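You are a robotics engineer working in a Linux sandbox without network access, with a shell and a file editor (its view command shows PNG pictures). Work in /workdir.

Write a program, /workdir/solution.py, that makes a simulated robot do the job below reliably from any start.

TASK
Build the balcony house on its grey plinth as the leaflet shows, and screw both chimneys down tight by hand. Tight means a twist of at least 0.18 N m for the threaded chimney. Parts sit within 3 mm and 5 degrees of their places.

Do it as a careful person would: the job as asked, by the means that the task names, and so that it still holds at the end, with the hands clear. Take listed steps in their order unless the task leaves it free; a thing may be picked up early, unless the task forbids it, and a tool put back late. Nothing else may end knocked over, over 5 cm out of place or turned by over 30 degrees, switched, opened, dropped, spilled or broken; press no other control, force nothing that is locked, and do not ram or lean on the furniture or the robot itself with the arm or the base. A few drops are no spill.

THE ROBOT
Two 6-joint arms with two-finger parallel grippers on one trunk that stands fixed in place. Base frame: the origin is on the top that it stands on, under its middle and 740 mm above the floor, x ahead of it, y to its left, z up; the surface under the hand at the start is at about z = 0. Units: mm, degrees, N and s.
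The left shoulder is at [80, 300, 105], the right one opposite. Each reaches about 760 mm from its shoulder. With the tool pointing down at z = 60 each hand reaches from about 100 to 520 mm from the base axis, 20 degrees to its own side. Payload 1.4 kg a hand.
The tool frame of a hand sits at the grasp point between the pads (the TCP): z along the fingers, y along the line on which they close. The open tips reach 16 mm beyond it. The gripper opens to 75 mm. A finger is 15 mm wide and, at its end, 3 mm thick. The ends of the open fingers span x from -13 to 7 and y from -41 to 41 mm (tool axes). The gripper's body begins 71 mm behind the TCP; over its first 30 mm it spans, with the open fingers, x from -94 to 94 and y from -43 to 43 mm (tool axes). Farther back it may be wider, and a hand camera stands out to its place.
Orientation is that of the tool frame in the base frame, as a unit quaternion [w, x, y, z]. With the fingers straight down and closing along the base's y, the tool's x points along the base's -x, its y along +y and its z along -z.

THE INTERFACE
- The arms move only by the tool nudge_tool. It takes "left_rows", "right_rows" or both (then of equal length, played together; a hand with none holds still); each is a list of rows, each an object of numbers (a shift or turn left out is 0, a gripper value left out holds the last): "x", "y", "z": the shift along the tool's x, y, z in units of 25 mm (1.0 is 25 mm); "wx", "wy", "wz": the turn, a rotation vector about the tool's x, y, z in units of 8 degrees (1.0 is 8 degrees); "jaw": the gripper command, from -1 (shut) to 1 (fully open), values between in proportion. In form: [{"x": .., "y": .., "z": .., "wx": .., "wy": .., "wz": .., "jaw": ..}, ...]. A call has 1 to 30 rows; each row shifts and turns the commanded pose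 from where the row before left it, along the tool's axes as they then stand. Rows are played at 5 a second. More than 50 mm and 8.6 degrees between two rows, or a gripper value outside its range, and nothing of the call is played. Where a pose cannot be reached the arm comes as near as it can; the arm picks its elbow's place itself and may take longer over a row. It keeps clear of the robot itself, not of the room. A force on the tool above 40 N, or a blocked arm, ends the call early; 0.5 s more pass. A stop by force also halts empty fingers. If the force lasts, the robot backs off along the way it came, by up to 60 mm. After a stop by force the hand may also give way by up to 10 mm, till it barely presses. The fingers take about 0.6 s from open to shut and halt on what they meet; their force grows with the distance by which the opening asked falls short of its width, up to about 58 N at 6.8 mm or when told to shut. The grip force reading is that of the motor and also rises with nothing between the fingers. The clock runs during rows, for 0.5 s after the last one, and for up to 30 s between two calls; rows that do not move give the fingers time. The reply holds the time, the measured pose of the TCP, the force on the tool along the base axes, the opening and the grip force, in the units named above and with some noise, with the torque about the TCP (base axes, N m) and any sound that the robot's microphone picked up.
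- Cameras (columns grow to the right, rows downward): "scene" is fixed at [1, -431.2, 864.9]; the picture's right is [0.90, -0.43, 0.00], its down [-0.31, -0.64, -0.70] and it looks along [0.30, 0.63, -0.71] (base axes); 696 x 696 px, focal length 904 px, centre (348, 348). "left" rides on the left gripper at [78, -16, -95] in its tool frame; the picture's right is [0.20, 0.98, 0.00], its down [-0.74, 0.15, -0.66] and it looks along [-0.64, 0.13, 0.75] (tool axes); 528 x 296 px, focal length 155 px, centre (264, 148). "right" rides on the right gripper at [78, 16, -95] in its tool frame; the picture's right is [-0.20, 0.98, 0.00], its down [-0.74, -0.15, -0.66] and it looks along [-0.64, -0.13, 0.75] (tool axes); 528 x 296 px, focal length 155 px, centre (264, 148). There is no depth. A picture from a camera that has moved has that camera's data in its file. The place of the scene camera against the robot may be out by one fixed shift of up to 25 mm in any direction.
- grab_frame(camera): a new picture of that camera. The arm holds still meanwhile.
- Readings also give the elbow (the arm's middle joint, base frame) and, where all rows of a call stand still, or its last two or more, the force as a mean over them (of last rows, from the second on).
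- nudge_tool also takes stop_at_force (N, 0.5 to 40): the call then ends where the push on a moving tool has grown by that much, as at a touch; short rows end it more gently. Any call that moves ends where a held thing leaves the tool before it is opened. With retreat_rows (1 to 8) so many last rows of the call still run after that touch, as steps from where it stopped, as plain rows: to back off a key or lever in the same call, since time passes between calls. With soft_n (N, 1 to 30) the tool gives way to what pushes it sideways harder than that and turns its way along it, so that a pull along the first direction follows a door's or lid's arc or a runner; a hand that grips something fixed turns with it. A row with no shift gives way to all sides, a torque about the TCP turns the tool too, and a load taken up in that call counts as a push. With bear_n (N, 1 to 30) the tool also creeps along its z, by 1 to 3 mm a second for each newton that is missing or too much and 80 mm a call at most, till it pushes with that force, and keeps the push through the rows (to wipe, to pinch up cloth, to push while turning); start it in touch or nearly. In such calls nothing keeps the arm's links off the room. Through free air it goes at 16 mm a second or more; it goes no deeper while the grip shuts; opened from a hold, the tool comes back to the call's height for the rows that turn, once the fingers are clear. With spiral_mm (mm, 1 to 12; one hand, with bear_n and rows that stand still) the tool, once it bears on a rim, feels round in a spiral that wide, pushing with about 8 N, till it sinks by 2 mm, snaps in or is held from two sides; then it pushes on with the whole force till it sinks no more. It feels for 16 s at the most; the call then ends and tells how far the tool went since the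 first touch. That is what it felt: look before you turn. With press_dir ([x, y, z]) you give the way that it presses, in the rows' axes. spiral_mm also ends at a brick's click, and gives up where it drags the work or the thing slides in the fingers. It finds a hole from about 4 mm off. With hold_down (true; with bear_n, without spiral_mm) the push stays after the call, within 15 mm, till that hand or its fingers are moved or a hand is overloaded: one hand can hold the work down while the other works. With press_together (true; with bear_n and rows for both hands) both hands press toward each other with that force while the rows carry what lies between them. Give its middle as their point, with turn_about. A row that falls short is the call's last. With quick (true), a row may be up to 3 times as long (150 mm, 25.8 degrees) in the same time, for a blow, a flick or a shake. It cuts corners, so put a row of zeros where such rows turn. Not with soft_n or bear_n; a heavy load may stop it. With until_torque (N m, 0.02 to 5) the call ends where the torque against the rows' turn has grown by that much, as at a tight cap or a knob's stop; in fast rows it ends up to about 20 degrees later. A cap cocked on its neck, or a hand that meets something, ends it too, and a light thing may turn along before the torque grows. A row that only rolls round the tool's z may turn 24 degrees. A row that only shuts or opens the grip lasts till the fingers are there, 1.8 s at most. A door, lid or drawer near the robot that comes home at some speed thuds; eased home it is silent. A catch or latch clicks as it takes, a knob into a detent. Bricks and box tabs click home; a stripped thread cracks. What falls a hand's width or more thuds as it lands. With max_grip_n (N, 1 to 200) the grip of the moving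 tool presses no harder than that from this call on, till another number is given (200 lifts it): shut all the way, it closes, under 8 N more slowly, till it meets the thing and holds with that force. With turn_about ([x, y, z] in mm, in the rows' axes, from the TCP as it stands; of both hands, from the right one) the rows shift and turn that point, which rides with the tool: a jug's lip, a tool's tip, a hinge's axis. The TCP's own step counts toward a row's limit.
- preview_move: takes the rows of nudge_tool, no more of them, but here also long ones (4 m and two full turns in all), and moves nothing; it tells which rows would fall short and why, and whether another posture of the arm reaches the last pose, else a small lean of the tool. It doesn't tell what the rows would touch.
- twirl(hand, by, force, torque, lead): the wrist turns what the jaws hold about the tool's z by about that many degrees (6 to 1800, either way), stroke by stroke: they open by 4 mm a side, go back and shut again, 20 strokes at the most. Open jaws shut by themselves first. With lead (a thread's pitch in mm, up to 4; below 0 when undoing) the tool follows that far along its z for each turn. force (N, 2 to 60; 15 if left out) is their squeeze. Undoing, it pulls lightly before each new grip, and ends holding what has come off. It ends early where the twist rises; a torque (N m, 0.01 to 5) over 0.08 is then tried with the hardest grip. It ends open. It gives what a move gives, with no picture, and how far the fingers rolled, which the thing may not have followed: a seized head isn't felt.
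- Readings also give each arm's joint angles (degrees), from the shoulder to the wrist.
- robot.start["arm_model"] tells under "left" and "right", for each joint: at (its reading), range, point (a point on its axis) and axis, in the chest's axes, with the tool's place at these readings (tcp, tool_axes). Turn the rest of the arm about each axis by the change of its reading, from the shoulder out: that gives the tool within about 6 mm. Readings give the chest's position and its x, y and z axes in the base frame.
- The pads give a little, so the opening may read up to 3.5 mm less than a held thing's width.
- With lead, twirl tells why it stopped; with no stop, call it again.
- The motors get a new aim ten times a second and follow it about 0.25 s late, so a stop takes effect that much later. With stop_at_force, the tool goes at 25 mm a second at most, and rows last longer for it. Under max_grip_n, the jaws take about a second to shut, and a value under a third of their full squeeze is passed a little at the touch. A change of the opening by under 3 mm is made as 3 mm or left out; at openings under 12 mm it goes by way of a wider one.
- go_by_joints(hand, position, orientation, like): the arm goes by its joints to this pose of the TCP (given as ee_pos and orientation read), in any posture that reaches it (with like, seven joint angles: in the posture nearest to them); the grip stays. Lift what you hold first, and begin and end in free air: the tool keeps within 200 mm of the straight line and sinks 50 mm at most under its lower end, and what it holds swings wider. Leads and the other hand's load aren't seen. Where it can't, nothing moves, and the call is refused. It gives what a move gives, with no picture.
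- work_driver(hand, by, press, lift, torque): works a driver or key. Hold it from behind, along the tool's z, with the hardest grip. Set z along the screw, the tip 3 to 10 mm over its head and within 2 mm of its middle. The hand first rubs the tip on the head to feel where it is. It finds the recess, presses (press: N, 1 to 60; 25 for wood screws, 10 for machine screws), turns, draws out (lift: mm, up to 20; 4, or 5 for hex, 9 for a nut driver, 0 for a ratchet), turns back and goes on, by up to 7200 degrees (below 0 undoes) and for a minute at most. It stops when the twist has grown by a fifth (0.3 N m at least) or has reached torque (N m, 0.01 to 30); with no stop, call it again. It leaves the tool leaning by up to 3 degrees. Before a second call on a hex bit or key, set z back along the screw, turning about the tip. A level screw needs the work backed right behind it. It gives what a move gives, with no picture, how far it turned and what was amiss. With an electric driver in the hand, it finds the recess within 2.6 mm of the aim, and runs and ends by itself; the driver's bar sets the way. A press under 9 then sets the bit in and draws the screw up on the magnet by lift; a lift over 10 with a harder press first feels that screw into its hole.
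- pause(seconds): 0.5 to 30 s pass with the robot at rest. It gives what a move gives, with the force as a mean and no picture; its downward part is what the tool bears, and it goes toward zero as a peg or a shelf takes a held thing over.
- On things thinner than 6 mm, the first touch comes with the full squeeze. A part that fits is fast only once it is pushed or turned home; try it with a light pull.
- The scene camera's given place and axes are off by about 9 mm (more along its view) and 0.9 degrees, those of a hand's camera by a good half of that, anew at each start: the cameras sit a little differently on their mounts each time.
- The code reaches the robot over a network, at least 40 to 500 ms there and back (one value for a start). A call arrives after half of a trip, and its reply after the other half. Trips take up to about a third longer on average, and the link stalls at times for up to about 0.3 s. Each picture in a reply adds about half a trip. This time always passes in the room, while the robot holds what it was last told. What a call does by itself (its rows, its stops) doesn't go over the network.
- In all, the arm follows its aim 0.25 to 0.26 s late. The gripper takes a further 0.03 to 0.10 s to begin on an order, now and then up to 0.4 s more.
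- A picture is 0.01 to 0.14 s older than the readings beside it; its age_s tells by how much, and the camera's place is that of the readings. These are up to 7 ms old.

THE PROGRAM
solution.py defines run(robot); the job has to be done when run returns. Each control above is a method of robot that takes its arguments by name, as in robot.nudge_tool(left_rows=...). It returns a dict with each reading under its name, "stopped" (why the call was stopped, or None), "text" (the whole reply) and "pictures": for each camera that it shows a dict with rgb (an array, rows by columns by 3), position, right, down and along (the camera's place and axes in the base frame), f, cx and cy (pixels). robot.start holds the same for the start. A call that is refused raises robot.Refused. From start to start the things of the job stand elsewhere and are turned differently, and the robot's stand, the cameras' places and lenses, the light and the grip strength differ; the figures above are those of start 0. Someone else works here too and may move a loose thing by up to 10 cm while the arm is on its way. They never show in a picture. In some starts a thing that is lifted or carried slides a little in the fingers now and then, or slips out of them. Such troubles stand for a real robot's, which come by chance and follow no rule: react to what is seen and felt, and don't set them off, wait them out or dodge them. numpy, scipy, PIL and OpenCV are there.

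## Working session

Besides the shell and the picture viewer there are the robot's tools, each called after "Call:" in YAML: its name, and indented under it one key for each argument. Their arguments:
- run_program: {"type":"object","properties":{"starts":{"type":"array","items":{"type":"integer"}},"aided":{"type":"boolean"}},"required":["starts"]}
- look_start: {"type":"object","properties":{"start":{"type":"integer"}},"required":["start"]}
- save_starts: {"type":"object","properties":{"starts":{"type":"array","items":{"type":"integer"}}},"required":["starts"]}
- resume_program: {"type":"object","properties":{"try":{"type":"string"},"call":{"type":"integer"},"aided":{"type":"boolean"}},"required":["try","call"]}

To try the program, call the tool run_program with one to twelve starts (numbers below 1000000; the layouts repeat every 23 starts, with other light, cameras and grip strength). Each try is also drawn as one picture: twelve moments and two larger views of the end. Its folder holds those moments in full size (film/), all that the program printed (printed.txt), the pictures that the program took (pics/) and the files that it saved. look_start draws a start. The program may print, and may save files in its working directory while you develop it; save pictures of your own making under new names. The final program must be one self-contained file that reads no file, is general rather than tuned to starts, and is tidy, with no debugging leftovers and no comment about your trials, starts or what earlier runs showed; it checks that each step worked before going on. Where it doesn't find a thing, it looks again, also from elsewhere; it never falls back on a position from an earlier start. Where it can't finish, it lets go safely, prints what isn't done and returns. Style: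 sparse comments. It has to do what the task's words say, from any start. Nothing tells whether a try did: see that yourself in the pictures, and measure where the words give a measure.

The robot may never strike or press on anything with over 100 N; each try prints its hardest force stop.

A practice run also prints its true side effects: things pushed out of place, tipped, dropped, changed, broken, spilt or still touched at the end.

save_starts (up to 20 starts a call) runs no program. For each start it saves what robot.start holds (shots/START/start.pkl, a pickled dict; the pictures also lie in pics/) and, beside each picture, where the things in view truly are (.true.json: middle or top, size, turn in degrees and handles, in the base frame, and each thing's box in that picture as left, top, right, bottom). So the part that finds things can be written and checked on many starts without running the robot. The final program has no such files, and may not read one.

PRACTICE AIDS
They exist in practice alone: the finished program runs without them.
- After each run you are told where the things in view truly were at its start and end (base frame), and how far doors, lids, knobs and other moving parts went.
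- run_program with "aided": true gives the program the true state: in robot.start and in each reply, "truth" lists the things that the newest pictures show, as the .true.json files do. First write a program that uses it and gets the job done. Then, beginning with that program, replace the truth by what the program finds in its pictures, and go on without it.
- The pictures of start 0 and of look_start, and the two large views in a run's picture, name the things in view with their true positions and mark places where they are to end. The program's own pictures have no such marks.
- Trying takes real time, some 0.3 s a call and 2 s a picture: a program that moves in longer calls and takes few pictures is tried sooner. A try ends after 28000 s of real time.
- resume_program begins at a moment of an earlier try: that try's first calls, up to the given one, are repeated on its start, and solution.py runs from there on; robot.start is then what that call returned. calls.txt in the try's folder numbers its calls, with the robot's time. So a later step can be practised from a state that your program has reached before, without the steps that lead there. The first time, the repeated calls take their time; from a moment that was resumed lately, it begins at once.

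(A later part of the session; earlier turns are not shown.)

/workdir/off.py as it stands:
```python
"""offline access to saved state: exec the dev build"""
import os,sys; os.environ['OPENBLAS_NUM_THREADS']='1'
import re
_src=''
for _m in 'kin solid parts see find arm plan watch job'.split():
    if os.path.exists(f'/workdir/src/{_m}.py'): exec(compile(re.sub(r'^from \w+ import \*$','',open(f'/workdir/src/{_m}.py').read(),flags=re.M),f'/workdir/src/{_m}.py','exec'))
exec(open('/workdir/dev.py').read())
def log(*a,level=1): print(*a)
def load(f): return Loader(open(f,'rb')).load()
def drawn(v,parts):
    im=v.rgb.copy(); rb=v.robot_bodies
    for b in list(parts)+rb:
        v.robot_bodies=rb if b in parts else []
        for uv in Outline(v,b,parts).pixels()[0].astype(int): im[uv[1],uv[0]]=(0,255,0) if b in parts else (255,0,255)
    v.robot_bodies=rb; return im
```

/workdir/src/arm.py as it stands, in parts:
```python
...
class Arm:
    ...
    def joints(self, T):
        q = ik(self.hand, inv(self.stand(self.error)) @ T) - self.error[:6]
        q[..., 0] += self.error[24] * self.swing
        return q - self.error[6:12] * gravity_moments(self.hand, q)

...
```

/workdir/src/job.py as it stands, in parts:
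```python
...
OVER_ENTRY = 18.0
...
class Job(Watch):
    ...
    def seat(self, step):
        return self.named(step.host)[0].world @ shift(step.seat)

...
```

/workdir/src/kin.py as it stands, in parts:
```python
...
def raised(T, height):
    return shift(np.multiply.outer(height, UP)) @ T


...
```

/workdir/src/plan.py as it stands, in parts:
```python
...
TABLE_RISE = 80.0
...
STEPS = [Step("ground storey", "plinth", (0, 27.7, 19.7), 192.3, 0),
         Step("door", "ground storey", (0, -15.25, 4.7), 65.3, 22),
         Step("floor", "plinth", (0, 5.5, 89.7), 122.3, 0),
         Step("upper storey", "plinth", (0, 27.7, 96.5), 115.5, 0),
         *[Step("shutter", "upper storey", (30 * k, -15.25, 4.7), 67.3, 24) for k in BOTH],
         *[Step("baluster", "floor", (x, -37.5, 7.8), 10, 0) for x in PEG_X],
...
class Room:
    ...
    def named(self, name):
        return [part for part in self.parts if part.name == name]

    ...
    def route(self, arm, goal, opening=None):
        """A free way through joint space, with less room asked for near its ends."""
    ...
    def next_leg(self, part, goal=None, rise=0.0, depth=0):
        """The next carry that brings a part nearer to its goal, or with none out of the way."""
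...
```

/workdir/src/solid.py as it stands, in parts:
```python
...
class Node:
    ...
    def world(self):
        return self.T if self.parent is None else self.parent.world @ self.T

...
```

```bash
cd /workdir && grep -v '^     [a-z]' runs/011_start0/log.txt | tr -s ' ' | cut -c1-230 | sed -n 1,140p
```

```text
[8 13s cpu6] first sight 17 ['door rack']
[18 38s cpu7] mount left [-0.9 -6.22 8.16 -0.23 -0.18 -0.56] [ 0.89 170.62]
[36 74s cpu7] mount right [ 1.62 -3.03 6.17 0.06 0.46 -0.5 ] [ 0.88 160.11]
[36 74s cpu14] reviewed 13 17 ['door rack']
[36 74s cpu14] hunted []
[57 129s cpu17] calibrated 22 [ 0.81 13018.03] [] rms [0.13 0.12 0.15 0.05 0.04 0.03]
[58 129s cpu17] vs truth roo -11,1,0/-0 | chi -11,1,0/22 | flo -11,1,-0/-0 | chi -11,-0,1/22 | han -11,1,-1/0 | upp -11,1,-0/-0 | bal -11,1,-0 | pli -11,0,-0/-0 | bal -12,1,-0 | bal -11,0,-0 | shu -11,-0,-0/-0 | bal -11,0,-0 | gro
[58 129s cpu18] drag planned [28.42 20.85]
[61 136s cpu18] refind plinth [-0.53 -0.05 0.42 -0.25 -0.11 0.47] 0.77 [ 0.77 1. 253.33]
[66 140s cpu19] refind plinth [ 0.05 0.03 -0.01 -0.01 -0.04 0.02] 0.82 [ 0.82 1. 257.49]
[78 152s cpu19] at grasp [-0.24 -0.1 1.49 -0.07 0.22 -0.03] [ 0.75 -0.15 -1.31]
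[79 153s cpu19] shut 8.8 8.4 [ 0.65 -0.44 -1.41]
[83 158s cpu19] dragged [-0.78 1.46 -0.5 0.07 0.12 1.18] 8.8
[88 161s cpu19] refind plinth [-0.62 -0.79 0.46 -0.07 -0.08 -0.7 ] 0.84 [ 0.84 0.98 421.46]
[88 161s cpu19] LEG ground storey left [233.42 587.94] pinch [42. 1.65 54. ] lean 0.0 [ 1. 30.31 0. ]
[90 167s cpu19] refind ground storey [-0.09 -0.19 0.1 -0.05 0.04 -0.16] 0.78 [ 0.78 0.93 148.52]
[94 170s cpu19] refind ground storey [ 0.61 -0.14 -0.05 -0.04 -0.01 0.1 ] 0.77 [ 0.77 0.92 177.38]
[97 174s cpu19] at grasp [ 0.09 -0.1 1.06 -0.01 0. 0.17] [ 0.12 -0.05 -1.06]
[98 175s cpu19] shut 42.6 43.3 [ 0.05 -0.34 -1.52]
[100 177s cpu19] hold ground storey [-0.27 -0.11 -1.19 0.12 -0.27 0.15] [array([ 0.79, 186.38])]
[103 183s cpu19] hold ground storey [-0.27 -0.17 -1.19 0.13 -0.39 0.23] [array([ 0.78, 182.09])]
[106 187s cpu19] lower -2.5 [0.13 0.66 2.48] [ 0.07 0. -0.1 ] [ 1.8 -1.7 3.5]
[107 188s cpu19] set down 2.48
[110 190s cpu19] refind ground storey [-0.13 -0.27 0.07 0.04 -0.02 0.08] 0.78 [ 0.78 0.94 144.64]
[110 190s cpu19] LEG ground storey left final pinch [42. 1.65 54. ] lean 63.0 [ 0. 16.16 0. ]
[112 196s cpu19] refind ground storey [ 0.25 -0.97 0.03 -0.11 0.23 -0.06] 0.8 [ 0.8 0.86 93.37]
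[115 199s cpu19] refind ground storey [-0.16 0.03 0.02 -0.02 -0. -0. ] 0.53 [ 0.9 0.44 112.35]
[121 205s cpu19] at grasp [ 2.38 0.09 0.45 0.16 -0.05 0.16] [ 0.3 -0.61 -2.33]
[122 206s cpu19] shut 42.6 43.3 [ 0.62 -0.47 -2.52]
[124 208s cpu19] hold ground storey [-2.46 -0.03 -0.45 -0.21 1.42 0.17] [array([ 0.77, 123.36])]
[127 214s cpu20] hold ground storey [-2.64 0.1 -0.48 -0.34 0.54 0.32] [array([ 0.71, 125.95]), array([ 0.83, 110.91])] plinth [ 0.02 -0.99 0.05 -0.02 -0.04 0.03] [array([ 0.74, 39.47]), array([ 0.86, 401.26])]
[137 221s cpu20] hold ground storey [-2.62 0.15 -0.51 -0.4 0.45 0.43] [array([ 0.73, 127. ]), array([ 0.8 , 116.57])] plinth [-0.22 -0.37 -0.05 0.02 -0.1 0.01] [array([ 0.69, 60.45]), array([ 0.86, 391.83])]
[145 229s cpu20] TRUE rel [ 0.24 0.46 193.29] 0.0 est [ 0.03 0.32 193.85] plinth [415.0, 179.0, 106.0] -163.0
[146 230s cpu20] lower 182.3 [ 2.9 -0.27 10.09] [-1. -1.17 -0.11] [-2.3 -0.7 2.1]
[153 234s cpu20] hold ground storey [-2.62 0.1 -0.5 -0.39 0.47 0.4 ] [array([ 0.71, 129.56]), array([ 0.8, 117.7])] plinth [ 0.11 -0.23 -0.06 0.02 -0.08 -0.02] [array([ 0.75, 60.48]), array([ 0.85, 388.69])]
[154 236s cpu20] TRUE rel [ 0.24 0.46 196.29] 0.0 est [ -0.19 0.02 196.47] plinth [415.0, 179.0, 106.0] -163.0
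[155 237s cpu20] lower 182.3 [-0.47 1.42 0.14] [-0.07 0.01 0.19] [ 0.1 -1.2 -1.7]
[156 239s cpu20] lower 145.34 [1.02 1.13 0.55] [0.1 0.04 0.33] [-0.6 -1.2 -1. ]
[157 241s cpu20] lower 108.38 [0.76 1.27 2.53] [-0.16 -0.43 0.24] [-0.5 0.5 -1.7]
[159 243s cpu20] lower 71.42 [ 1.42 -0.21 2.06] [ 0.15 -0.39 0.17] [ 0.1 1.5 -2.2]
[161 246s cpu20] lower 34.46 [ 3.35 -0.23 3.04] [ 0.26 -0.71 0.48] [-0.1 0.9 -1.4]
[163 248s cpu20] lower -2.5 [ 4.45 -1.05 4.81] [ 0.15 -1.02 0.25] [ 0.1 0.3 -1. ]
[164 249s cpu20] TRUE rel [0.24 0.46 0.29] 0.0 est [-4.2 1.75 1.76] plinth [418.0, 178.0, 106.0] -163.0
[168 252s cpu20] inspect ground storey [-0.34 0.94 1.33 -0.21 -0.01 0.9 ] [ 0.71 197.77] plinth [ 0.26 1.89 -0.02 -0.01 0.12 -0.69] [ 0.57 581.79]
[168 252s cpu20] TRUE rel [-0.71 0.75 0.29] 0.0 est [-0.35 1.07 1.33] plinth [418.0, 178.0, 106.0] -163.0
[168 252s cpu20] LEG door left final pinch [ 0. 0. 56.] lean 56.0 [ 0. 16.28 0. ]
[170 256s cpu20] refind door [-0.5 0.81 -0.19 -0.02 -0. 0.15] 0.8 [ 0.8 1. 58.67]
[173 259s cpu20] refind door [ 0.23 -0.19 0.14 0. -0.01 -0.51] 0.81 [ 0.81 0.9 117.08]
[180 265s cpu20] at grasp [ 4.99 0.44 3.14 -0.32 0.48 -0.03] [-0.18 0.44 -5.89]
[181 266s cpu20] shut 35.0 36 [-0.09 0.23 -4.9 ]
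[183 268s cpu20] hold door [-4.44 -0.12 -3.82 0.6 0.9 0.24] [array([ 0.63, 130.98])]
[186 272s cpu21] hold door [-5.65 0.02 -3.83 0.61 -0.63 0.22] [array([ 0.69, 149.17]), array([ 0.43, 32.12])] plinth [-0.55 0.13 0.09 -0.01 0.06 0.48] [array([ 0.4 , 309.78]), array([ 0.77, 467.76])]
[191 276s cpu21] hold door [-4.88 -0.04 -4.03 0.24 -3.67 0.28] [array([ 0.72, 126.34]), array([ 0.53, 27.1 ])] plinth [-2.27 0.44 0.42 0.06 -0.15 -0. ] [array([ 0.74, 409.82]), array([ 0.78, 447.99])]
[199 284s cpu21] TRUE rel [-0.5 -1.82 70.14] 1.0 est [-0.52 -0.32 70.17] plinth [418.0, 178.0, 106.0] -163.0
[200 285s cpu21] lower 55.3 [-1.28 -1.3 8.86] [-0.76 -0.12 -0.13] [-0.7 2. 4.6]
[207 290s cpu21] hold door [-4.69 0. -4.06 0.09 -4.17 0.18] [array([ 0.7 , 127.31]), array([ 0.45, 26.25])] plinth [-0.01 -0.16 0.75 0.07 -0.14 -0.01] [array([ 0.75, 415.85]), array([ 0.78, 444.81])]
[215 298s cpu21] TRUE rel [ 0.46 -2.12 70.14] 1.0 est [ 1.05 -0.55 69.8 ] plinth [418.0, 178.0, 106.0] -163.0
[216 299s cpu21] lower 55.3 [ 0.32 -1.6 2.17] [-0.85 -0.36 -0.34] [ 0.6 -0.5 0.1]
[218 301s cpu21] lower 22.0 [ 1.54 -1.41 8.3 ] [-0.98 -0.89 -0.23] [-0.5 3.3 4. ]
[219 302s cpu21] TRUE rel [-1.83 0.67 32.14] 1.0 est [-1.1 2.84 31.07] plinth [418.0, 178.0, 106.0] -163.0
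[224 305s cpu21] inspect door [-0.1 -0.12 0.43 -0.15 -0.08 -0.09] [ 0.76 76.49] plinth [-0.53 1.27 0.84 0.06 0.17 0.2 ] [ 0.75 942.12]
[224 305s cpu21] TRUE rel [-0.87 0.38 1.14] 1.0 est [-0.14 -0.04 0.43] plinth [418.0, 178.0, 106.0] -163.0
[224 305s cpu21] LEG floor left final pinch [ 0. -37.5 17.2] lean 35.0 [ 0. 16.25 0. ]
[226 311s cpu21] refind floor [-0.34 0.03 0.06 -0.08 0.05 0.01] 0.82 [ 0.82 0.99 127.83]
[229 314s cpu21] refind floor [ 0.33 0.15 0.18 0.07 -0.02 -0.07] 0.78 [ 0.78 1. 228.42]
[234 318s cpu21] at grasp [ 0.48 -0.68 0.43 0.05 0.17 0.3 ] [ 0.68 -0.17 -0.62]
[235 319s cpu21] shut 19.0 20 [ 0.79 0.31 -0.36]
[237 321s cpu21] hold floor [-0.51 0.02 -0.43 0.07 -0.11 -0.11] [array([ 0.76, 268.76])]
[240 325s cpu22] hold floor [-0.41 -0.09 -0.44 0.07 -0. -0.06] [array([ 0.73, 264.98]), array([ 0.85, 259.1 ])] plinth [-0.17 -1.11 0.09 0.14 -0.22 0.19] [array([ 0.69, 31.37]), array([ 0.79, 508.68])]
[246 330s cpu22] hold floor [-0.41 -0.02 -0.45 0.07 -0.04 -0.09] [array([ 0.73, 262.53]), array([ 0.87, 254.05])] plinth [-0.15 -0.13 0.19 0.14 -0.18 -0.06] [array([ 0.6 , 25.74]), array([ 0.8 , 463.26])]
[251 335s cpu22] TRUE rel [ -0.45 -0.13 124.39] 0.0 est [ 0.07 0.38 125.31] plinth [418.0, 178.0, 106.0] -163.0
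[252 336s cpu22] lower 112.3 [-1.7 -0.32 -0.36] [-0.04 -0.03 -0.08] [0.9 0.1 0.2]
[253 338s cpu22] lower 74.03 [-1.15 -0.11 -0.72] [ 0.01 -0.11 -0.26] [ 1.1 -0.5 0.2]
[254 340s cpu22] lower 35.77 [-0.09 0.27 -1.46] [ 0.11 0.03 -0.11] [ 0.5 -1.2 -0.4]
[255 341s cpu22] lower -2.5 [-0.48 0.24 2.42] [-0.29 -0.4 -0.07] [-0.5 -0.4 1.6]
[256 342s cpu22] TRUE rel [-0.16 0.82 0.39] 0.0 est [ 0.41 -0.14 0.6 ] plinth [418.0, 178.0, 106.0] -163.0
[261 345s cpu22] inspect floor [ 0.3 0.45 0.36 0.2 0.08 -0.38] [ 0.85 392.39] plinth [ 0.87 -0.09 -0.09 -0.05 -0.1 0.19] [ 0.78 909.16]
[261 345s cpu22] TRUE rel [-0.16 0.82 0.39] 0.0 est [0.31 0.42 0.36] plinth [418.0, 178.0, 106.0] -163.0
[261 345s cpu22] LEG upper storey left [275.02 518.45] pinch [ 0. 0. 54.] lean 0.0 [ 2. 30.8 0. ]
[263 350s cpu22] refind upper storey [ 0.37 0.08 0.16 -0.01 -0.12 -0.04] 0.82 [ 0.82 0.91 164.91]
[269 356s cpu22] refind upper storey [-0.1 0.31 0.21 0.03 -0.08 0.03] 0.8 [ 0.8 0.93 216.58]
[273 360s cpu22] at grasp [ 0.19 -0.51 0.27 -0.27 -0.01 0.1 ] [ 0.53 0.14 -0.27]
[274 362s cpu22] shut 46.0 46.6 [ 0.42 0.17 -0.98]
[276 363s cpu22] hold upper storey [-0.03 -0.07 -1. 0.02 0.09 0.14] [array([ 0.83, 228.72])]
[278 367s cpu23] hold upper storey [-0.05 -0.09 -1.14 0.1 -0.05 0.15] [array([ 0.82, 228.4 ])]
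[283 373s cpu23] lower -2.5 [-0.04 1.32 3.26] [-0.26 0.14 -0.18] [0.9 0.3 1. ]
[284 374s cpu23] set down 3.26
[287 376s cpu23] refind upper storey [-1.37 -1.07 0.21 0.01 -0.07 0.04] 0.84 [ 0.84 0.93 168.25]
[287 376s cpu23] LEG upper storey left final pinch [60. 1.65 40. ] lean 49.0 [ 0. 16.38 0. ]
[289 379s cpu23] refind upper storey [ 0.5 0.8 -0.01 0.01 0.2 -0.08] 0.85 [ 0.85 0.9 114.98]
[291 380s cpu23] refind upper storey [-0.08 -0.01 0.05 0.02 0.02 -0.03] 0.85 [ 0.85 0.96 113.15]
[299 388s cpu23] at grasp [-0.04 0.5 0.05 -0.21 -0.15 0.22] [-0.51 -0.03 0. ]
[300 390s cpu23] shut 42.6 43.3 [-0.11 0.21 0.05]
[303 391s cpu23] hold upper storey [-0.15 0.09 -0.17 -0.43 0.1 -0.28] [array([ 0.89, 78.01])]
[306 396s cpu23] hold upper storey [-0.36 -0.01 0.27 0.23 0.59 0.29] [array([ 0.74, 76.14]), array([ 0.78, 120.6 ])] plinth [-1.28 0.02 0.29 -0.03 -0.14 -0. ] [array([ 0.8 , 129.81]), array([ 0.81, 550.92])]
[312 401s cpu23] hold upper storey [-0.37 -0.04 0.36 0.34 0.39 0.45] [array([ 0.79, 76.78]), array([ 0.77, 118.45])] plinth [-0.36 0.42 0.46 -0.06 -0.11 -0.02] [array([ 0.79, 155.33]), array([ 0.81, 514.21])]
[318 406s cpu23] TRUE rel [ -0.71 0.75 119.49] 0.0 est [ 0.62 0.22 120.31] plinth [418.0, 178.0, 106.0] -163.0
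[319 408s cpu23] lower 105.5 [ 1.33 -0.78 8.83] [-0.92 -1.07 0.02] [-2.8 -0.8 3.8]
[327 413s cpu24] hold upper storey [-0.5 -0.01 0.45 0.37 0.43 0.48] [array([ 0.75, 75.88]), array([ 0.79, 122.21])] plinth [-0.51 -0.26 0.61 -0.08 -0.08 -0.02] [array([ 0.76, 153.45]), array([ 0.82, 512.05])]
[331 417s cpu24] TRUE rel [ -1.01 -0.2 118.49] 0.0 est [ 0.64 -0.22 118.63] plinth [418.0, 178.0, 106.0] -163.0
[332 418s cpu24] lower 105.5 [ 0.65 -0.35 8.66] [-1.05 -1.13 -0.06] [-0.9 -2.3 1. ]
[338 422s cpu24] hold upper storey [-0.37 0.1 0.32 0.35 0.42 0.37] [array([ 0.75, 75.13]), array([ 0.79, 122.46])] plinth [ 0.59 -0.4 0.2 -0.04 -0.12 0.03] [array([ 0.76, 157.85]), array([ 0.81, 517.14])]
[341 426s cpu24] TRUE rel [ 0.24 0.46 116.49] 0.0 est [ 1.29 -0.08 117.47] plinth [418.0, 178.0, 106.0] -163.0
[342 427s cpu24] lower 105.5 [ 0.14 -0.06 0.85] [ 0.24 0.01 -0.2 ] [ 0.7 -1. -0.5]
[343 428s cpu24] lower 69.5 [0.41 0.23 0. ] [-0.01 -0.18 -0.14] [ 0.9 -1. -0.8]
[344 430s cpu24] lower 33.5 [ 1.18 -0.54 1.2 ] [ 0.03 -0.22 0.31] [ 1.8 -1.5 -0.5]
[345 432s cpu24] lower -2.5 [ 1.43 -0.48 3.4 ] [ 0.03 -0.22 0.31] [-1.2 0.7 1.2]
[346 433s cpu24] TRUE rel [-0.42 1.71 0.49] 0.0 est [0.23 0.87 1.25] plinth [418.0, 178.0, 106.0] -163.0
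[350 435s cpu24] inspect upper storey [ 0.17 0.74 0.31 -0.25 0.15 0.18] [ 0.84 211.24] plinth [ 1.36 0.52 0.2 -0.03 -0.07 -0.2 ] [ 0.78 696.91]
[350 435s cpu24] TRUE rel [-0.42 1.71 0.49] 0.0 est [0.26 0.9 0.31] plinth [418.0, 178.0, 106.0] -163.0
[350 435s cpu24] LEG shutter left final pinch [ 0. 0. 56.] lean 42.0 [ 0. 16.52 0. ]
[352 440s cpu24] refind shutter [-0.64 -0.03 -0.17 0.04 0.05 0.12] 0.92 [ 0.92 1. 62.99]
[354 441s cpu24] refind shutter [-0.03 0.04 0.18 -0.01 0.04 0.21] 0.85 [ 0.85 0.99 125.34]
[362 449s cpu24] at grasp [ 5.15 0.2 4.37 -0.54 0.88 0.39] [-0.9 0.21 -6.69]
[363 450s cpu24] shut 27.0 28 [-0.69 -0. -6.44]
[365 452s cpu24] hold shutter [-6.05 0.01 -4.48 0.6 0.36 -0.24] [array([ 0.8, 81.7])]
[368 459s cpu25] hold shutter [-6.12 0.04 -4.88 0.26 -1.13 -0.22] [array([ 0.79, 83.32]), array([ 0.85, 38.89])] plinth [ 0.72 2.4 0.58 0.1 -0.04 0.02] [array([ 0.77, 227.87]), array([ 0.8 , 589.47])]
[371 461s cpu25] hold shutter [-6.26 0.07 -4.68 0.1 -1.09 -0.02] [array([ 0.85, 88.77]), array([ 0.76, 33.09])] plinth [-1.08 -1.42 0.94 0.16 -0.1 0.04] [array([ 0.72, 317.02]), array([ 0.79, 572.58])]
[379 469s cpu25] TRUE rel [ 0.26 -0.06 72.25] 0.0 est [-0.19 -0.5 72.11] plinth [418.0, 178.0, 106.0] -163.0
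[380 470s cpu25] lower 57.3 [ 0.63 0.74 -2.71] [-0. 0.4 0.29] [1.4 0.5 1.8]
[381 472s cpu25] lower 24.0 [0.92 0.08 4.46] [-0.21 -0.61 0.42] [ 1.4 -0.1 3.7]
[382 472s cpu25] TRUE rel [-1.65 0.52 28.25] 0.0 est [-0.81 0.75 28.35] plinth [418.0, 178.0, 106.0] -163.0
[386 475s cpu25] inspect shutter [ 0.35 -0.11 0.29 0.13 0.13 0.02] [ 0.93 52.1 ] plinth [ 0.01 -0.1 0.72 0.14 -0.1 -0.01] [ 0.78 963.92]
[386 475s cpu25] TRUE rel [ 0.26 -0.06 1.25] 0.0 est [ 0.43 -0.18 0.29] plinth [418.0, 178.0, 106.0] -163.0
[386 475s cpu25] LEG shutter left final pinch [ 0. 0. 56.] lean 49.0 [ 0. 16.45 0. ]
[388 482s cpu25] refind shutter [-0.49 0.66 -0.15 0.01 0.06 0.1 ] 0.95 [ 0.95 1. 82.72]
[390 484s cpu25] refind shutter [ 0.07 -0.1 0.32 -0. 0.01 0.15] 0.84 [ 0.84 0.98 119.77]
[400 493s cpu25] at grasp [3.34 0.35 3.05 0.01 0.27 0.7 ] [ 0.11 0.35 -4.52]
[401 494s cpu25] shut 27.0 28 [ 0.1 0.43 -4.82]
[403 496s cpu25] hold shutter [-5.28 0.06 -3.81 0.26 -0.65 -0.02] [array([ 0.86, 99.84])]
[407 503s cpu26] hold shutter [-5.08 0.06 -4.21 0.15 -0.5 -0.1 ] [array([ 0.85, 95.93]), array([ 0.76, 39. ])] plinth [-0.29 -0.36 0.72 0.12 -0.06 0.01] [array([ 0.78, 293.12]), array([ 0.8, 593.6])]
[412 507s cpu26] hold shutter [-4.98 0.04 -4.19 0.41 -0.41 -0.27] [array([ 0.78, 94.1 ]), array([ 0.81, 34.48])] plinth [ 0.12 0.17 0.95 0.13 -0.11 0.01] [array([ 0.77, 393.21]), array([ 0.8 , 574.86])]
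[418 513s cpu26] TRUE rel [-0.93 0.59 70.41] 1.0 est [ 0.27 0.75 70.42] plinth [418.0, 178.0, 106.0] -163.0
[419 515s cpu26] lower 57.3 [-0.71 0.22 0.16] [-0.21 -0.5 -0.21] [ 1.3 -0.4 0.6]
[420 516s cpu26] lower 24.0 [ 0.37 -0.04 2.89] [-0.45 -0.49 -0.09] [0.4 1. 1.9]
[421 517s cpu26] TRUE rel [-0.93 0.59 27.41] 1.0 est [-0.33 0.07 26.9 ] plinth [418.0, 178.0, 106.0] -163.0
[425 519s cpu26] inspect shutter [-0.48 0.05 0.37 0.05 -0.24 -0.03] [ 0.88 55.92] plinth [ 0.08 -0.34 0.35 0.12 -0.11 -0.02] [ 0.8 1058.36]
[425 519s cpu26] TRUE rel [-0.93 0.59 1.41] 0.0 est [-0.61 0.02 0.37] plinth [418.0, 178.0, 106.0] -163.0
[425 519s cpu26] LEG baluster left final pinch [ 0. 0. 22.] lean 28.0 [ 0. 15.87 0. ]
[427 524s cpu26] refind baluster [ 0.65 2.83 -0.01 0. 0.01 0.12] 0.76 [ 0.76 1. 30.99]
```

```bash
cd /workdir && grep -v '^     [a-z]' runs/011_start0/log.txt | tr -s ' ' | grep -v ' hold \|refind' | cut -c1-150 | sed -n 105,260p; ls runs/011_start0/ck_*; echo; grep -v '^     [a-z]' runs/011_start7/log.txt | tr -s ' ' | cut -c1-200 | tail -42; tail -8 runs/011_start7/calls.txt | cut -c1-300
```

```text
[489 587s cpu29] TRUE rel [ 0.03 0.39 14.9 ] 76.0 est [-0.26 0.15 14.22] plinth [418.0, 178.0, 106.0] -163.0
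[490 588s cpu29] lower 0 [-0.55 0.22 0.96] [-0.02 0.31 0.07] [-0.3 -0.2 1. ]
[490 588s cpu29] TRUE rel [0.99 0.1 1.9 ] 76.0 est [ 0.51 -0.39 0.96] plinth [418.0, 178.0, 106.0] -163.0
[494 590s cpu29] inspect baluster [ 0. 0.44 -0.23 -0.1 -0.06 -0. ] [ 0.65 35.31] plinth [-0.08 -0.13 0.65 0.01 -0.1 0.07] [ 0.73 1129.8 ]
[494 590s cpu29] TRUE rel [0.99 0.1 0.9 ] 76.0 est [ 0.47 0.01 -0.23] plinth [418.0, 178.0, 106.0] -163.0
[494 590s cpu29] LEG baluster left final pinch [ 0. 0. 22.] lean 0.0 [ 0. 14.74 0. ]
[511 611s cpu30] at grasp [-1.02 1.08 2.73 0.37 0.5 0.23] [ 1.04 -1.06 -2.73]
[512 612s cpu30] shut 11.4 12.6 [ 1.14 -1.16 -2.63]
[528 631s cpu30] TRUE rel [ 0.43 -0.04 14.96] -118.0 est [ 1.26 -0.04 13.75] plinth [418.0, 178.0, 106.0] -163.0
[529 632s cpu30] lower 0 [-0.38 0.62 2.61] [ 0.17 -0.34 0.17] [-1. -0.1 0.3]
[530 633s cpu30] TRUE rel [-0.82 -0.7 3.96] -117.0 est [ 0.15 -0.7 2.71] plinth [418.0, 178.0, 106.0] -163.0
[534 635s cpu31] inspect baluster [ 0.01 -0.08 0.09 0.13 -0.15 0.01] [ 0.73 56.52] plinth [ 1.19 1.17 0.81 0.12 -0.2 -0.22] [ 0.75 1192.52]
[534 635s cpu31] TRUE rel [-0.53 0.25 0.96] -118.0 est [-0.11 0.07 0.09] plinth [418.0, 178.0, 106.0] -163.0
[534 635s cpu31] LEG baluster left final pinch [ 0. 0. 22.] lean 42.0 [ 0. 15.84 0. ]
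[554 660s cpu31] at grasp [ 2.24 -1.55 1.88 0.09 0.27 0.2 ] [-1.13 -1.13 -2.9 ]
[555 661s cpu31] shut 11.6 12.6 [-1.03 -1.27 -2.7 ]
[565 673s cpu32] TRUE rel [ 0.16 0.78 14.01] -56.0 est [-0.4 0.22 13.97] plinth [418.0, 178.0, 106.0] -163.0
[566 674s cpu32] lower 0 [-0.3 1.07 1.2 ] [-0.17 -0.08 0.34] [-0.2 -0.5 1.6]
[566 674s cpu32] TRUE rel [0.16 0.78 2.01] -55.0 est [-0.03 -1.14 1.2 ] plinth [418.0, 178.0, 106.0] -163.0
[570 676s cpu33] inspect baluster [-0.12 0.2 0.47 0.1 -0. 0. ] [ 0.72 51.62] plinth [-0.32 -0.13 0.42 -0.03 -0.13 0.02] [ 0.74 1079.36]
[570 676s cpu33] TRUE rel [0.16 0.78 1.01] -55.0 est [ 0.12 -0.17 0.47] plinth [418.0, 178.0, 106.0] -163.0
[570 676s cpu33] LEG handrail left final pinch [0. 0. 8.] lean 7.0 [ 0. 14.95 0. ]
[583 695s cpu33] at grasp [-0.43 0.62 0.17 -0.29 -0.9 0.03] [-0.26 0.72 -0.12]
[584 696s cpu33] shut 15.0 16 [ 0.02 0.06 -0.16]
[601 714s cpu34] TRUE rel [ 0.68 0.09 10.22] 0.0 est [ 0.87 -0.3 9.42] plinth [418.0, 178.0, 106.0] -163.0
[602 715s cpu34] lower -2.5 [ 0.97 -0.73 2.83] [ 0. -0.06 -0.35] [ 1.3 -0.1 4.3]
[603 716s cpu34] TRUE rel [-0.94 1.63 1.22] 0.0 est [-0.62 1.06 0.16] plinth [418.0, 178.0, 106.0] -163.0
[607 718s cpu34] inspect handrail [ 0.35 -0.51 -0.36 0.53 -0.09 -0.47] [ 0.78 247.72] plinth [ 0.52 0.4 0.6 0.04 0. -0.03] [ 0.75 1188.34]
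[607 718s cpu34] TRUE rel [0.02 1.34 1.22] -1.0 est [-0.34 0.56 -0.36] plinth [418.0, 178.0, 106.0] -163.0
[607 718s cpu34] LEG roof left final pinch [ 0. 0. 32.] lean 42.0 [ 0. 16.41 0. ]
[620 734s cpu34] at grasp [ 2.07 -0.06 1.64 0.16 0.34 -0.01] [-0.12 -0.42 -2.6 ]
[621 735s cpu34] shut 21.4 22 [ 0.54 2.09 -0.67]
[643 755s cpu35] TRUE rel [-1.01 -0.5 44.49] 0.0 est [ 0.58 -0.38 45.45] plinth [418.0, 178.0, 106.0] -163.0
[644 756s cpu35] lower 33.5 [-0.7 0.44 8.5 ] [-0.68 -1.21 -0.25] [-2.2 -0.1 2. ]
[657 766s cpu36] TRUE rel [-1.96 -0.21 41.49] 0.0 est [-0.21 -0.36 43.18] plinth [418.0, 178.0, 106.0] -163.0
[658 768s cpu36] lower 33.5 [ 0.48 0.45 -0.1 ] [0.22 0.13 0.34] [ 1. -0.1 -0.3]
[659 769s cpu36] lower -2.5 [0.06 0.25 4.3 ] [-0.22 -0.55 -0.14] [ 0.2 -0.4 2.1]
[660 770s cpu36] TRUE rel [-0.71 0.45 1.49] 0.0 est [0.26 0.62 2.33] plinth [418.0, 178.0, 106.0] -163.0
[664 773s cpu36] inspect roof [ 0.1 -0.35 1.11 0.15 -0. -0.11] [ 0.87 342.59] plinth [ 1.83 0.79 0.01 -0.04 -0.09 0.08] [ 0.82 759.31]
[664 773s cpu36] TRUE rel [-1.67 0.74 0.49] 0.0 est [-0.09 0.39 1.11] plinth [418.0, 178.0, 106.0] -163.0
[664 773s cpu36] LEG chimney left final pinch [ 0. 0. 20.] lean 35.0 [ 0. 14.77 0. ]
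[674 785s cpu36] at grasp [ 0.05 0.14 0.5 0.04 -0.15 -0.06] [ 0.28 0.02 -0.43]
[675 786s cpu36] shut 23.0 24.2 [-0.02 0.1 -1.03]
[686 797s cpu37] TRUE rel [-0.93 -0.36 11.49] 159.0 est [-0.22 -0.32 11.2 ] plinth [418.0, 178.0, 106.0] -163.0
[687 799s cpu37] lower -2.5 [-0.19 0.57 8.49] [-0.48 -1.4 0.09] [-0.9 0.4 3.5]
[688 800s cpu37] TRUE rel [-0.93 -0.36 6.49] 159.0 est [-0.18 -0.66 6.18] plinth [418.0, 178.0, 106.0] -163.0
[692 802s cpu37] inspect chimney [ 0.11 -0.08 0.75 0.01 -0.11 -0.01] [ 0.47 121.46] plinth [ 0.06 0.51 0.06 0.17 -0.21 0.03] [ 0.74 892.54]
[692 802s cpu37] TRUE rel [-0.93 -0.36 4.49] 158.0 est [0. 0.12 0.75] plinth [418.0, 178.0, 106.0] -163.0
[692 802s cpu37] LEG chimney left final pinch [ 0. 0. 20.] lean 28.0 [ 0. 14.83 0. ]
[701 814s cpu38] at grasp [-0.08 0.16 1. -0.1 -0.03 0.29] [ 0.35 0.43 -0.85]
[702 815s cpu38] shut 23.1 24.2 [ 0.42 0.21 -0.74]
[718 831s cpu39] TRUE rel [-0.5 1.27 10.49] 114.0 est [-0.38 0.18 9.67] plinth [418.0, 178.0, 106.0] -163.0
[719 833s cpu39] lower -2.5 [-0.37 -0.1 8.14] [-0.6 -1.08 -0.01] [-0.8 1.1 3.9]
[720 834s cpu39] TRUE rel [-0.79 0.31 6.49] 114.0 est [0.23 0.26 5.62] plinth [418.0, 178.0, 106.0] -163.0
[724 836s cpu39] inspect chimney [-0.18 -0.87 3.86 0.03 0.22 0.03] [ 0.77 126.37] plinth [ 0.14 -0.27 0.26 0.16 -0.22 0.03] [ 0.74 1062. ]
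[724 836s cpu39] TRUE rel [-0.5 1.27 4.49] 114.0 est [0.71 0.53 3.86] plinth [418.0, 178.0, 106.0] -163.0
runs/011_start0/ck_110.pkl
runs/011_start0/ck_168.pkl
runs/011_start0/ck_224.pkl
runs/011_start0/ck_261.pkl
runs/011_start0/ck_287.pkl
runs/011_start0/ck_350.pkl
runs/011_start0/ck_386.pkl
runs/011_start0/ck_425.pkl
runs/011_start0/ck_452.pkl
runs/011_start0/ck_494.pkl
runs/011_start0/ck_534.pkl
runs/011_start0/ck_570.pkl
runs/011_start0/ck_58.pkl
runs/011_start0/ck_607.pkl
runs/011_start0/ck_664.pkl
runs/011_start0/ck_692.pkl
runs/011_start0/ck_724.pkl
runs/011_start0/ck_88.pkl

[91 150s cpu18] LEG ground storey right final pinch [-42. 1.65 54. ] lean 63.0 [ 0. 15.6 0. ]
[95 160s cpu19] refind ground storey [ 0.2 0.44 -0.02 -0.09 0. 0.22] 0.81 [ 0.81 0.88 74.62]
[100 163s cpu19] refind ground storey [0.41 0.14 0.35 0.1 0.04 0. ] 0.86 [ 0.9 0.8 104.92]
[104 167s cpu19] at grasp [-1.15 0.49 -0.12 -0.16 -0.23 0.08] [-0.22 0.61 1.08]
[105 168s cpu19] shut 42.6 43.3 [0.28 0.3 0.42]
[107 170s cpu19] hold ground storey [-0.32 -0.07 0.14 0.5 0.11 -0.08] [array([ 0.87, 119.28])]
[111 178s cpu19] hold ground storey [ 0.51 -0.11 -0.1 0.59 5.57 -0.18] [array([ 0.8 , 120.43]), array([ 0.91, 81.81])] plinth [ 0.18 -0.41 0.01 -0.09 0.13 -0.01] [array([ 0.85, 32.56]), array([ 0.88, 
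[120 184s cpu19] hold ground storey [ 0.54 -0.15 0.11 0.47 5.85 -0. ] [array([ 0.85, 121.01]), array([ 0.9 , 82.39])] plinth [ 0.02 -0.12 -0.03 -0.11 0.08 0. ] [array([ 0.89, 46.66]), array([ 0.88, 19
[127 190s cpu19] TRUE rel [ 0.52 -0.5 195.29] -1.0 est [ 0.22 -0.73 195.55] plinth [383.0, -179.0, 106.0] -16.0
[128 191s cpu19] lower 182.3 [-0.31 -0.84 2.55] [-0.12 -0.13 -0.37] [-0.1 0.5 -1.7]
[130 193s cpu19] lower 145.34 [ 0.81 -0.6 1.18] [-0.19 -0.12 -0.35] [-0.5 1. -1.6]
[131 195s cpu19] lower 108.38 [ 0.88 -0.98 -1.01] [-0.41 -0.11 0.38] [-0.9 0.7 -1. ]
[132 196s cpu19] lower 71.42 [0.66 0.36 1.5 ] [ 0. 0.16 -0.06] [-0.3 1.2 -0.9]
[133 198s cpu19] lower 34.46 [ 1.47 -0.29 -1.97] [ 0.12 -0.02 -0.25] [-1.4 -1.3 -1.4]
[134 199s cpu19] lower -2.5 [1.82 0.35 3.48] [ 0.02 -0.61 -0.41] [-4.3 -0.2 1.6]
[135 200s cpu19] TRUE rel [-0.03 1.42 0.29] 0.0 est [2.21 1.25 1.39] plinth [384.0, -179.0, 106.0] -16.0
[139 202s cpu19] inspect ground storey [ 0.91 0.77 1.23 -0.17 -0.08 0.2 ] [ 0.85 153.75] plinth [-0.17 0.93 0.07 -0.1 -0.01 0. ] [ 0.83 477.3 ]
[139 202s cpu19] TRUE rel [-0.03 1.42 0.29] 0.0 est [0.85 0.87 1.23] plinth [384.0, -179.0, 106.0] -16.0
[139 202s cpu19] LEG door right final pinch [ 0. 0. 56.] lean 56.0 [ 0. 16.3 0. ]
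[141 210s cpu20] Traceback (most recent call last):
 File "solution.py", line 1837, in run
 job.build()
 ~~~~~~~~~^^
 File "solution.py", line 1771, in build
 self.advance(step)
 ~~~~~~~~~~~~^^^^^^
 File "solution.py", line 1763, in advance
 self.carry(self.next_leg(part, raised(seat, step.release), step.entry - step.release + OVER_ENTRY), step)
 ~~~~~~~~~~^^^^^^^^^^^^^^^^^^^^^^^^^^^^^^^^^^^^^^^^^^^^^^^^^^^^^^^^^^^^^^^^^^^^^^^^^^^^^^^^^^^^^^^^^^^^^^^
 File "solution.py", line 1752, in carry
 self.pick(leg)
 ~~~~~~~~~^^^^^
 File "solution.py", line 1629, in pick
 self.grip(arm, part, leg.take, leg.opening, leg.width)
 ~~~~~~~~~^^^^^^^^^^^^^^^^^^^^^^^^^^^^^^^^^^^^^^^^^^^^^
 File "solution.py", line 1610, in grip
 self.travel(self.use(arm), arm.joints(raised(part.world @ take, TABLE_RISE)), opening)
 ~~~~~~~~~~~^^^^^^^^^^^^^^^^^^^^^^^^^^^^^^^^^^^^^^^^^^^^^^^^^^^^^^^^^^^^^^^^^^^^^^^^^^^
 File "solution.py", line 1225, in travel
 raise Setback(f"the {arm.hand} arm was held up on its way")
<run_path>.Setback: the right arm was held up on its way

134 199.1 s nudge_tool
135 199.9 s nudge_tool
136 200.7 s nudge_tool
137 202.1 s nudge_tool
138 202.1 s grab_frame
139 202.2 s grab_frame
140 207.1 s nudge_tool
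141 210.4 s nudge_tool
```

```bash
cd /workdir && ls runs/011_start7 | grep -v '^s_' ; ls runs/011_start7/film; cat runs/011_start7/printed.txt | head; ls runs/*.png 2>/dev/null | tail
```

```text
calls.txt
ck_139.pkl
ck_70.pkl
ck_91.pkl
film
film.png
log.txt
pics
printed.txt
solution.py
survey.pkl
00_0s.png
01_12s.png
02_27s.png
03_41s.png
04_62s.png
05_90s.png
06_110s.png
07_128s.png
08_151s.png
09_168s.png
10_184s.png
11_210s.png
```

View /workdir/runs/011_start7/film.png

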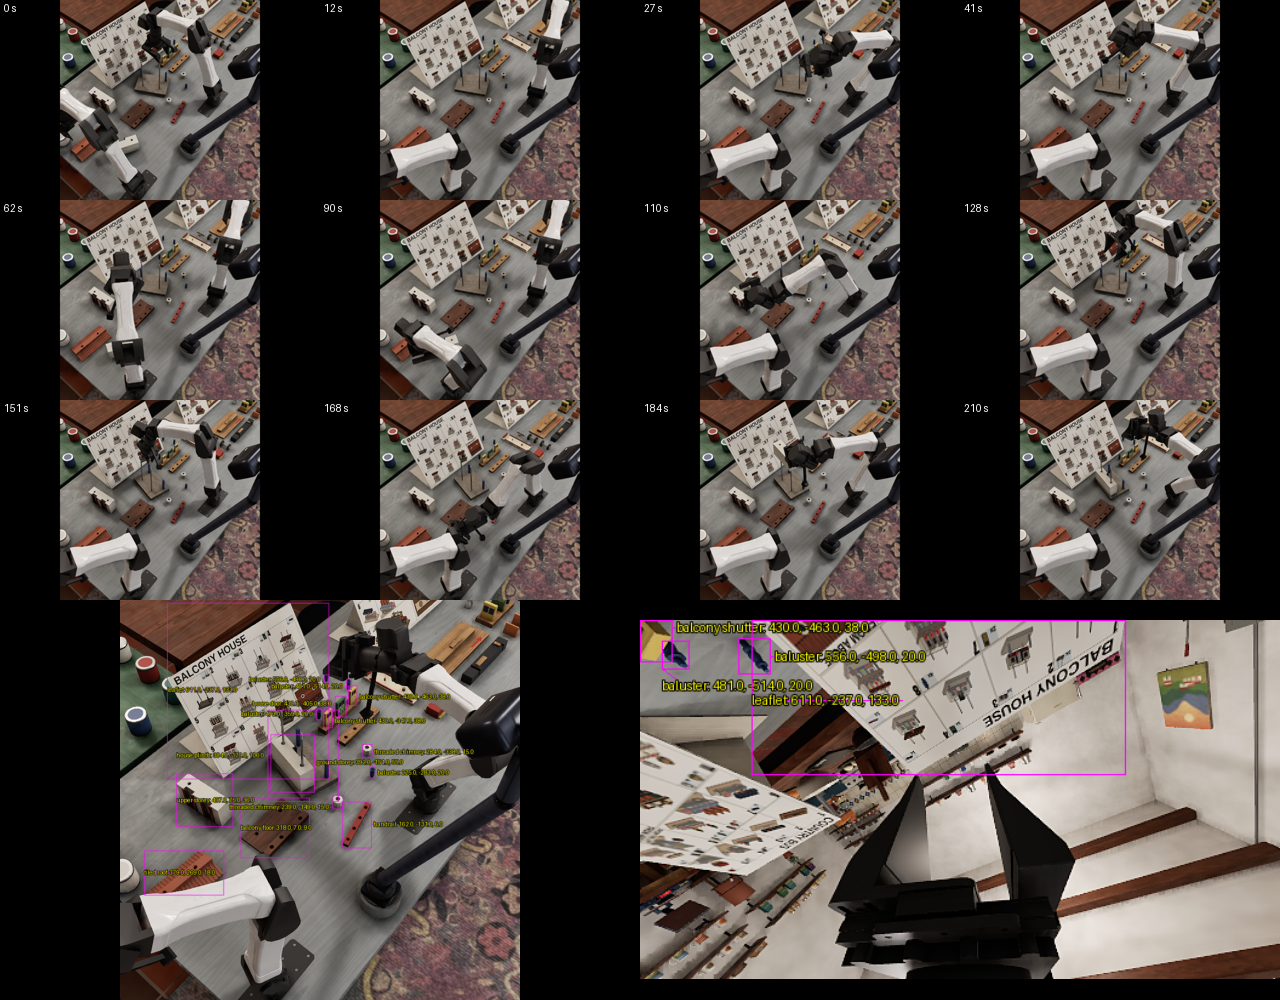

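```bash
cd /workdir && cat > t3.py <<'E'
exec(open('off.py').read())
job=load('runs/011_start7/ck_139.pkl')
step=STEPS[1]; seat=job.seat(step); part=job.named('door')[0]
leg=job.next_leg(part, raised(seat, step.release), step.entry - step.release + OVER_ENTRY)
arm=leg.arm
goal=arm.joints(raised(part.world@leg.take,TABLE_RISE))
print(arm.q,goal)
for k in range(3):
    r=job.route(arm,goal,leg.opening); print(len(r)); print(r[::4])
print(arm.robot)
E
timeout 100 python t3.py; python - <<'E'
import pickle
s=pickle.load(open('/workdir/shots/7/start.pkl','rb'))
for h in('left','right'): print([ (j['at'],j['range']) for j in s['arm_model'][h]['joints']] if 'joints' in s['arm_model'][h] else s['arm_model'][h])
E
```

```text
[ 52.71 -12.98 133.42  13.3  150.35  45.67] [-23.39 -12.99 126.2   12.24  70.69 -11.98]
19
[[ 49.55 -14.59 130.49  13.96 148.43  45.5 ]
 [ 36.92 -21.06 118.77  16.58 140.77  44.81]
 [ 27.44 -25.91 109.98  18.55 135.02  44.29]
 [  4.85 -20.17 117.19  15.74 106.43  19.28]
 [-17.74 -14.43 124.39  12.94  77.84  -5.73]]
28
[[ 50.25 -14.19 131.24  12.4  149.33  44.79]
 [ 40.44 -19.04 122.51   8.76 145.25  41.28]
 [ 30.63 -23.88 113.79   5.13 141.18  37.76]
 [ 20.82 -28.73 105.06   1.5  137.1   34.25]
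 [ 11.41 -27.12 106.76   2.53 125.19  25.81]
 [ -2.51 -21.47 114.54   6.42 103.39  10.7 ]
 [-16.43 -15.82 122.31  10.3   81.59  -4.42]]
31
[[ 49.67 -14.62 131.57  12.69 149.5   46.38]
 [ 37.55 -21.17 124.15  10.26 146.1   49.21]
 [ 25.42 -27.73 116.72   7.82 142.71  52.05]
 [ 13.29 -34.28 109.3    5.38 139.32  54.88]
 [  5.78 -32.86 109.95   5.77 129.43  46.58]
 [ -3.2  -26.75 114.95   7.76 111.36  28.56]
 [-12.17 -20.63 119.95   9.75  93.29  10.54]
 [-21.15 -14.52 124.95  11.74  75.21  -7.48]]
None
{'at': [0.46, 24.92, 0.0, 73.71, 81.87, 89.67, 0.59], 'range': [[-148.0, 173.0], [-88.0, 118.0], [0.0, 0.0], [2.0, 175.0], [-88.0, 88.0], [2.0, 178.0], [-118.0, 118.0]], 'point': [[60.0, 300.0, -40.9], [80.0, 299.8, 0.0], [80.0, 299.8, 0.0], [191.2, 298.9, 239.5], [442.5, 296.9, 262.0], [481.3, 296.6, 187.7], [441.5, 296.7, 152.7]], 'axis': [[0.0, 0.0, -1.0], [0.008, 1.0, 0.0], [0.0, 0.0, 0.0], [0.008, 1.0, 0.0], [0.008, 1.0, 0.0], [0.9999, -0.008, -0.0088], [0.0088, 0.0058, 0.9999]], 'slides': [False, False, False, False, False, False, False], 'tcp': [396.3, 295.9, 22.1], 'tool_axes': [[-1.0, -0.0023, 0.0088], [-0.0023, 1.0, -0.0057], [-0.0088, -0.0058, -0.9999]]}
{'at': [0.49, 25.44, 0.0, 73.81, 81.74, 89.69, 0.56], 'range': [[-148.0, 173.0], [-88.0, 118.0], [0.0, 0.0], [2.0, 175.0], [-88.0, 88.0], [2.0, 178.0], [-118.0, 118.0]], 'point': [[60.0, -300.0, -40.9], [80.0, -299.8, 0.0], [80.0, -299.8, 0.0], [193.4, -298.8, 238.4], [444.8, -296.7, 258.3], [483.1, -296.4, 183.6], [443.0, -296.5, 149.0]], 'axis': [[0.0, 0.0, 1.0], [-0.0085, 1.0, 0.0], [0.0, 0.0, 0.0], [-0.0085, 1.0, 0.0], [-0.0085, 1.0, 0.0], [-0.9998, -0.0085, 0.0172], [-0.0173, 0.0052, -0.9998]], 'slides': [False, False, False, False, False, False, False], 'tcp': [396.7, -295.8, 18.8], 'tool_axes': [[-0.9999, 0.0012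, 0.0173], [0.0013, 1.0, 0.0052], [-0.0173, 0.0052, -0.9998]]}
```

```bash
cd /workdir && cat > solution.py <<'E'
def run(robot):
    print(robot.start['text'][:1500])
E
```

```text
(no output)
```

Call:
resume_program:
  try: "011_start7"
  call: 141

```text
start 7: the program ran to its end; ended at 210 s after 0 calls; force stops 0; side effects: none; picture: runs/012_start7/film.png
truly, at the start (base frame, mm): house plinth middle [378.0, -181.0, 106.0], turned 27.0 degrees; ground storey middle [237.0, 196.0, 35.0], turned 60.0 degrees; balcony floor middle [318.0, 7.0, 9.0], turned -90.0 degrees; upper storey middle [497.0, 75.0, 36.0], turned -177.0 degrees; tiled roof middle [379.0, 269.0, 18.0], turned 86.0 degrees; house door middle [430.0, -405.0, 38.0], turned -90.0 degrees; balcony shutter middle [430.0, -347.0, 38.0], turned -90.0 degrees; balcony shutter middle [430.0, -463.0, 38.0], turned -90.0 degrees; baluster middle [481.0, -514.0, 20.0], turned -62.0 degrees; baluster middle [225.0, -283.0, 20.0], turned -136.0 degrees; baluster middle [473.0, -359.0, 20.0], turned -126.0 degrees; baluster middle [556.0, -498.0, 20.0], turned 82.0 degrees; handrail middle [162.0, -131.0, 6.0], turned -78.0 degrees; threaded chimney middle [239.0, -149.0, 15.0], turned -106.0 degrees; threaded chimney middle [284.0, -338.0, 15.0], turned -21.0 degrees; lacquer tin middle [490.0, 345.0, 31.0], turned -90.0 degrees
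truly, at the end (base frame, mm): house plinth middle [384.0, -179.0, 106.0], turned -16.0 degrees; ground storey middle [392.0, -151.0, 55.0], turned -16.0 degrees; balcony floor middle [318.0, 7.0, 9.0], turned -90.0 degrees; upper storey middle [497.0, 75.0, 36.0], turned -177.0 degrees; tiled roof middle [379.0, 269.0, 18.0], turned 86.0 degrees; house door middle [430.0, -405.0, 38.0], turned -90.0 degrees; balcony shutter middle [430.0, -347.0, 38.0], turned -90.0 degrees; balcony shutter middle [430.0, -463.0, 38.0], turned -90.0 degrees; baluster middle [481.0, -514.0, 20.0], turned -62.0 degrees; baluster middle [225.0, -283.0, 20.0], turned -136.0 degrees; baluster middle [473.0, -359.0, 20.0], turned -126.0 degrees; baluster middle [556.0, -498.0, 20.0], turned 82.0 degrees; handrail middle [162.0, -131.0, 6.0], turned -78.0 degrees; threaded chimney middle [239.0, -149.0, 15.0], turned -106.0 degrees; threaded chimney middle [284.0, -338.0, 15.0], turned -21.0 degrees; leaflet middle [611.0, -237.0, 133.0], turned -94.0 degrees
clock: 210.4
left_ee_pos: [169.1, 573.2, 288.7]
left_orientation: [0.247, -0.553, 0.775, 0.182]
left_force: [-0.8, -1.3, -0.7]
left_wrist_torque: [0.01, 0.01, -0.02]
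left_gripper_width: 74.9
left_grip_force: 0.1
left_joint angles: [-67.1, -8.3, 0.0, 77.5, 75.1, 92.8, 3.0]
left_elbow: [53.2, 283.0, 365.9]
right_ee_pos: [391.1, -316.5, 264.5]
right_orientation: [0.583, 0.12, 0.791, 0.139]
right_force: [0.4, 0.9, 0.3]
right_wrist_torque: [0.0, 0.0, 0.0]
right_gripper_width: 47.7
right_grip_force: 0.1
right_joint angles: [-13.8, -34.1, 0.0, 126.8, 14.5, 72.2, 16.7]
right_elbow: [-63.9, -269.0, 324.0]
right joints allow a turn about the tool's z of: [100.0, -140.0]
chest position: [-0.1, 0.1, 104.9]
chest axes: [[1.0, 0.0, 0.0], [0.0, 1.0, 0.0], [0.0, 0.0, 1.0]]
```

Call:
resume_program:
  try: "011_start7"
  call: 140

```text
start 7: the program ran to its end; ended at 207 s after 0 calls; force stops 0; side effects: none; picture: runs/013_start7/film.png
truly, at the start (base frame, mm): house plinth middle [378.0, -181.0, 106.0], turned 27.0 degrees; ground storey middle [237.0, 196.0, 35.0], turned 60.0 degrees; balcony floor middle [318.0, 7.0, 9.0], turned -90.0 degrees; upper storey middle [497.0, 75.0, 36.0], turned -177.0 degrees; tiled roof middle [379.0, 269.0, 18.0], turned 86.0 degrees; house door middle [430.0, -405.0, 38.0], turned -90.0 degrees; balcony shutter middle [430.0, -347.0, 38.0], turned -90.0 degrees; balcony shutter middle [430.0, -463.0, 38.0], turned -90.0 degrees; baluster middle [481.0, -514.0, 20.0], turned -62.0 degrees; baluster middle [225.0, -283.0, 20.0], turned -136.0 degrees; baluster middle [473.0, -359.0, 20.0], turned -126.0 degrees; baluster middle [556.0, -498.0, 20.0], turned 82.0 degrees; handrail middle [162.0, -131.0, 6.0], turned -78.0 degrees; threaded chimney middle [239.0, -149.0, 15.0], turned -106.0 degrees; threaded chimney middle [284.0, -338.0, 15.0], turned -21.0 degrees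; lacquer tin middle [490.0, 345.0, 31.0], turned -90.0 degrees
truly, at the end (base frame, mm): house plinth middle [384.0, -179.0, 106.0], turned -16.0 degrees; ground storey middle [392.0, -151.0, 55.0], turned -16.0 degrees; balcony floor middle [318.0, 7.0, 9.0], turned -90.0 degrees; upper storey middle [497.0, 75.0, 36.0], turned -177.0 degrees; tiled roof middle [379.0, 269.0, 18.0], turned 86.0 degrees; house door middle [430.0, -405.0, 38.0], turned -90.0 degrees; balcony shutter middle [430.0, -347.0, 38.0], turned -90.0 degrees; balcony shutter middle [430.0, -463.0, 38.0], turned -90.0 degrees; baluster middle [481.0, -514.0, 20.0], turned -62.0 degrees; baluster middle [225.0, -283.0, 20.0], turned -136.0 degrees; baluster middle [473.0, -359.0, 20.0], turned -126.0 degrees; baluster middle [556.0, -498.0, 20.0], turned 82.0 degrees; handrail middle [162.0, -131.0, 6.0], turned -78.0 degrees; threaded chimney middle [239.0, -149.0, 15.0], turned -106.0 degrees; threaded chimney middle [284.0, -338.0, 15.0], turned -21.0 degrees
clock: 207.1
left_ee_pos: [169.1, 573.2, 288.7]
left_orientation: [0.247, -0.553, 0.775, 0.182]
left_force: [-0.8, -1.3, -0.7]
left_wrist_torque: [0.01, 0.01, -0.02]
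left_gripper_width: 74.9
left_grip_force: 0.1
left_joint angles: [-67.1, -8.3, 0.0, 77.5, 75.1, 92.8, 3.0]
left_elbow: [53.2, 283.0, 365.9]
right_ee_pos: [220.1, -371.5, 583.6]
right_orientation: [0.793, 0.233, 0.553, -0.104]
right_force: [0.0, 0.5, -1.0]
right_wrist_torque: [0.02, 0.0, 0.04]
right_gripper_width: 47.7
right_grip_force: 0.1
right_joint angles: [39.9, -41.8, 0.0, 80.9, 10.3, 154.6, -22.4]
right_elbow: [-59.9, -400.0, 302.0]
right hand out of reach, approached as far as the arm can: row 20 (row 20: the arm can't take that pose from this posture; short by 27.0 mm and 2.0 degrees)
right joints allow a turn about the tool's z of: [0.0, 0.0]
chest position: [-0.1, 0.1, 104.9]
chest axes: [[1.0, 0.0, 0.0], [0.0, 1.0, 0.0], [0.0, 0.0, 1.0]]
```

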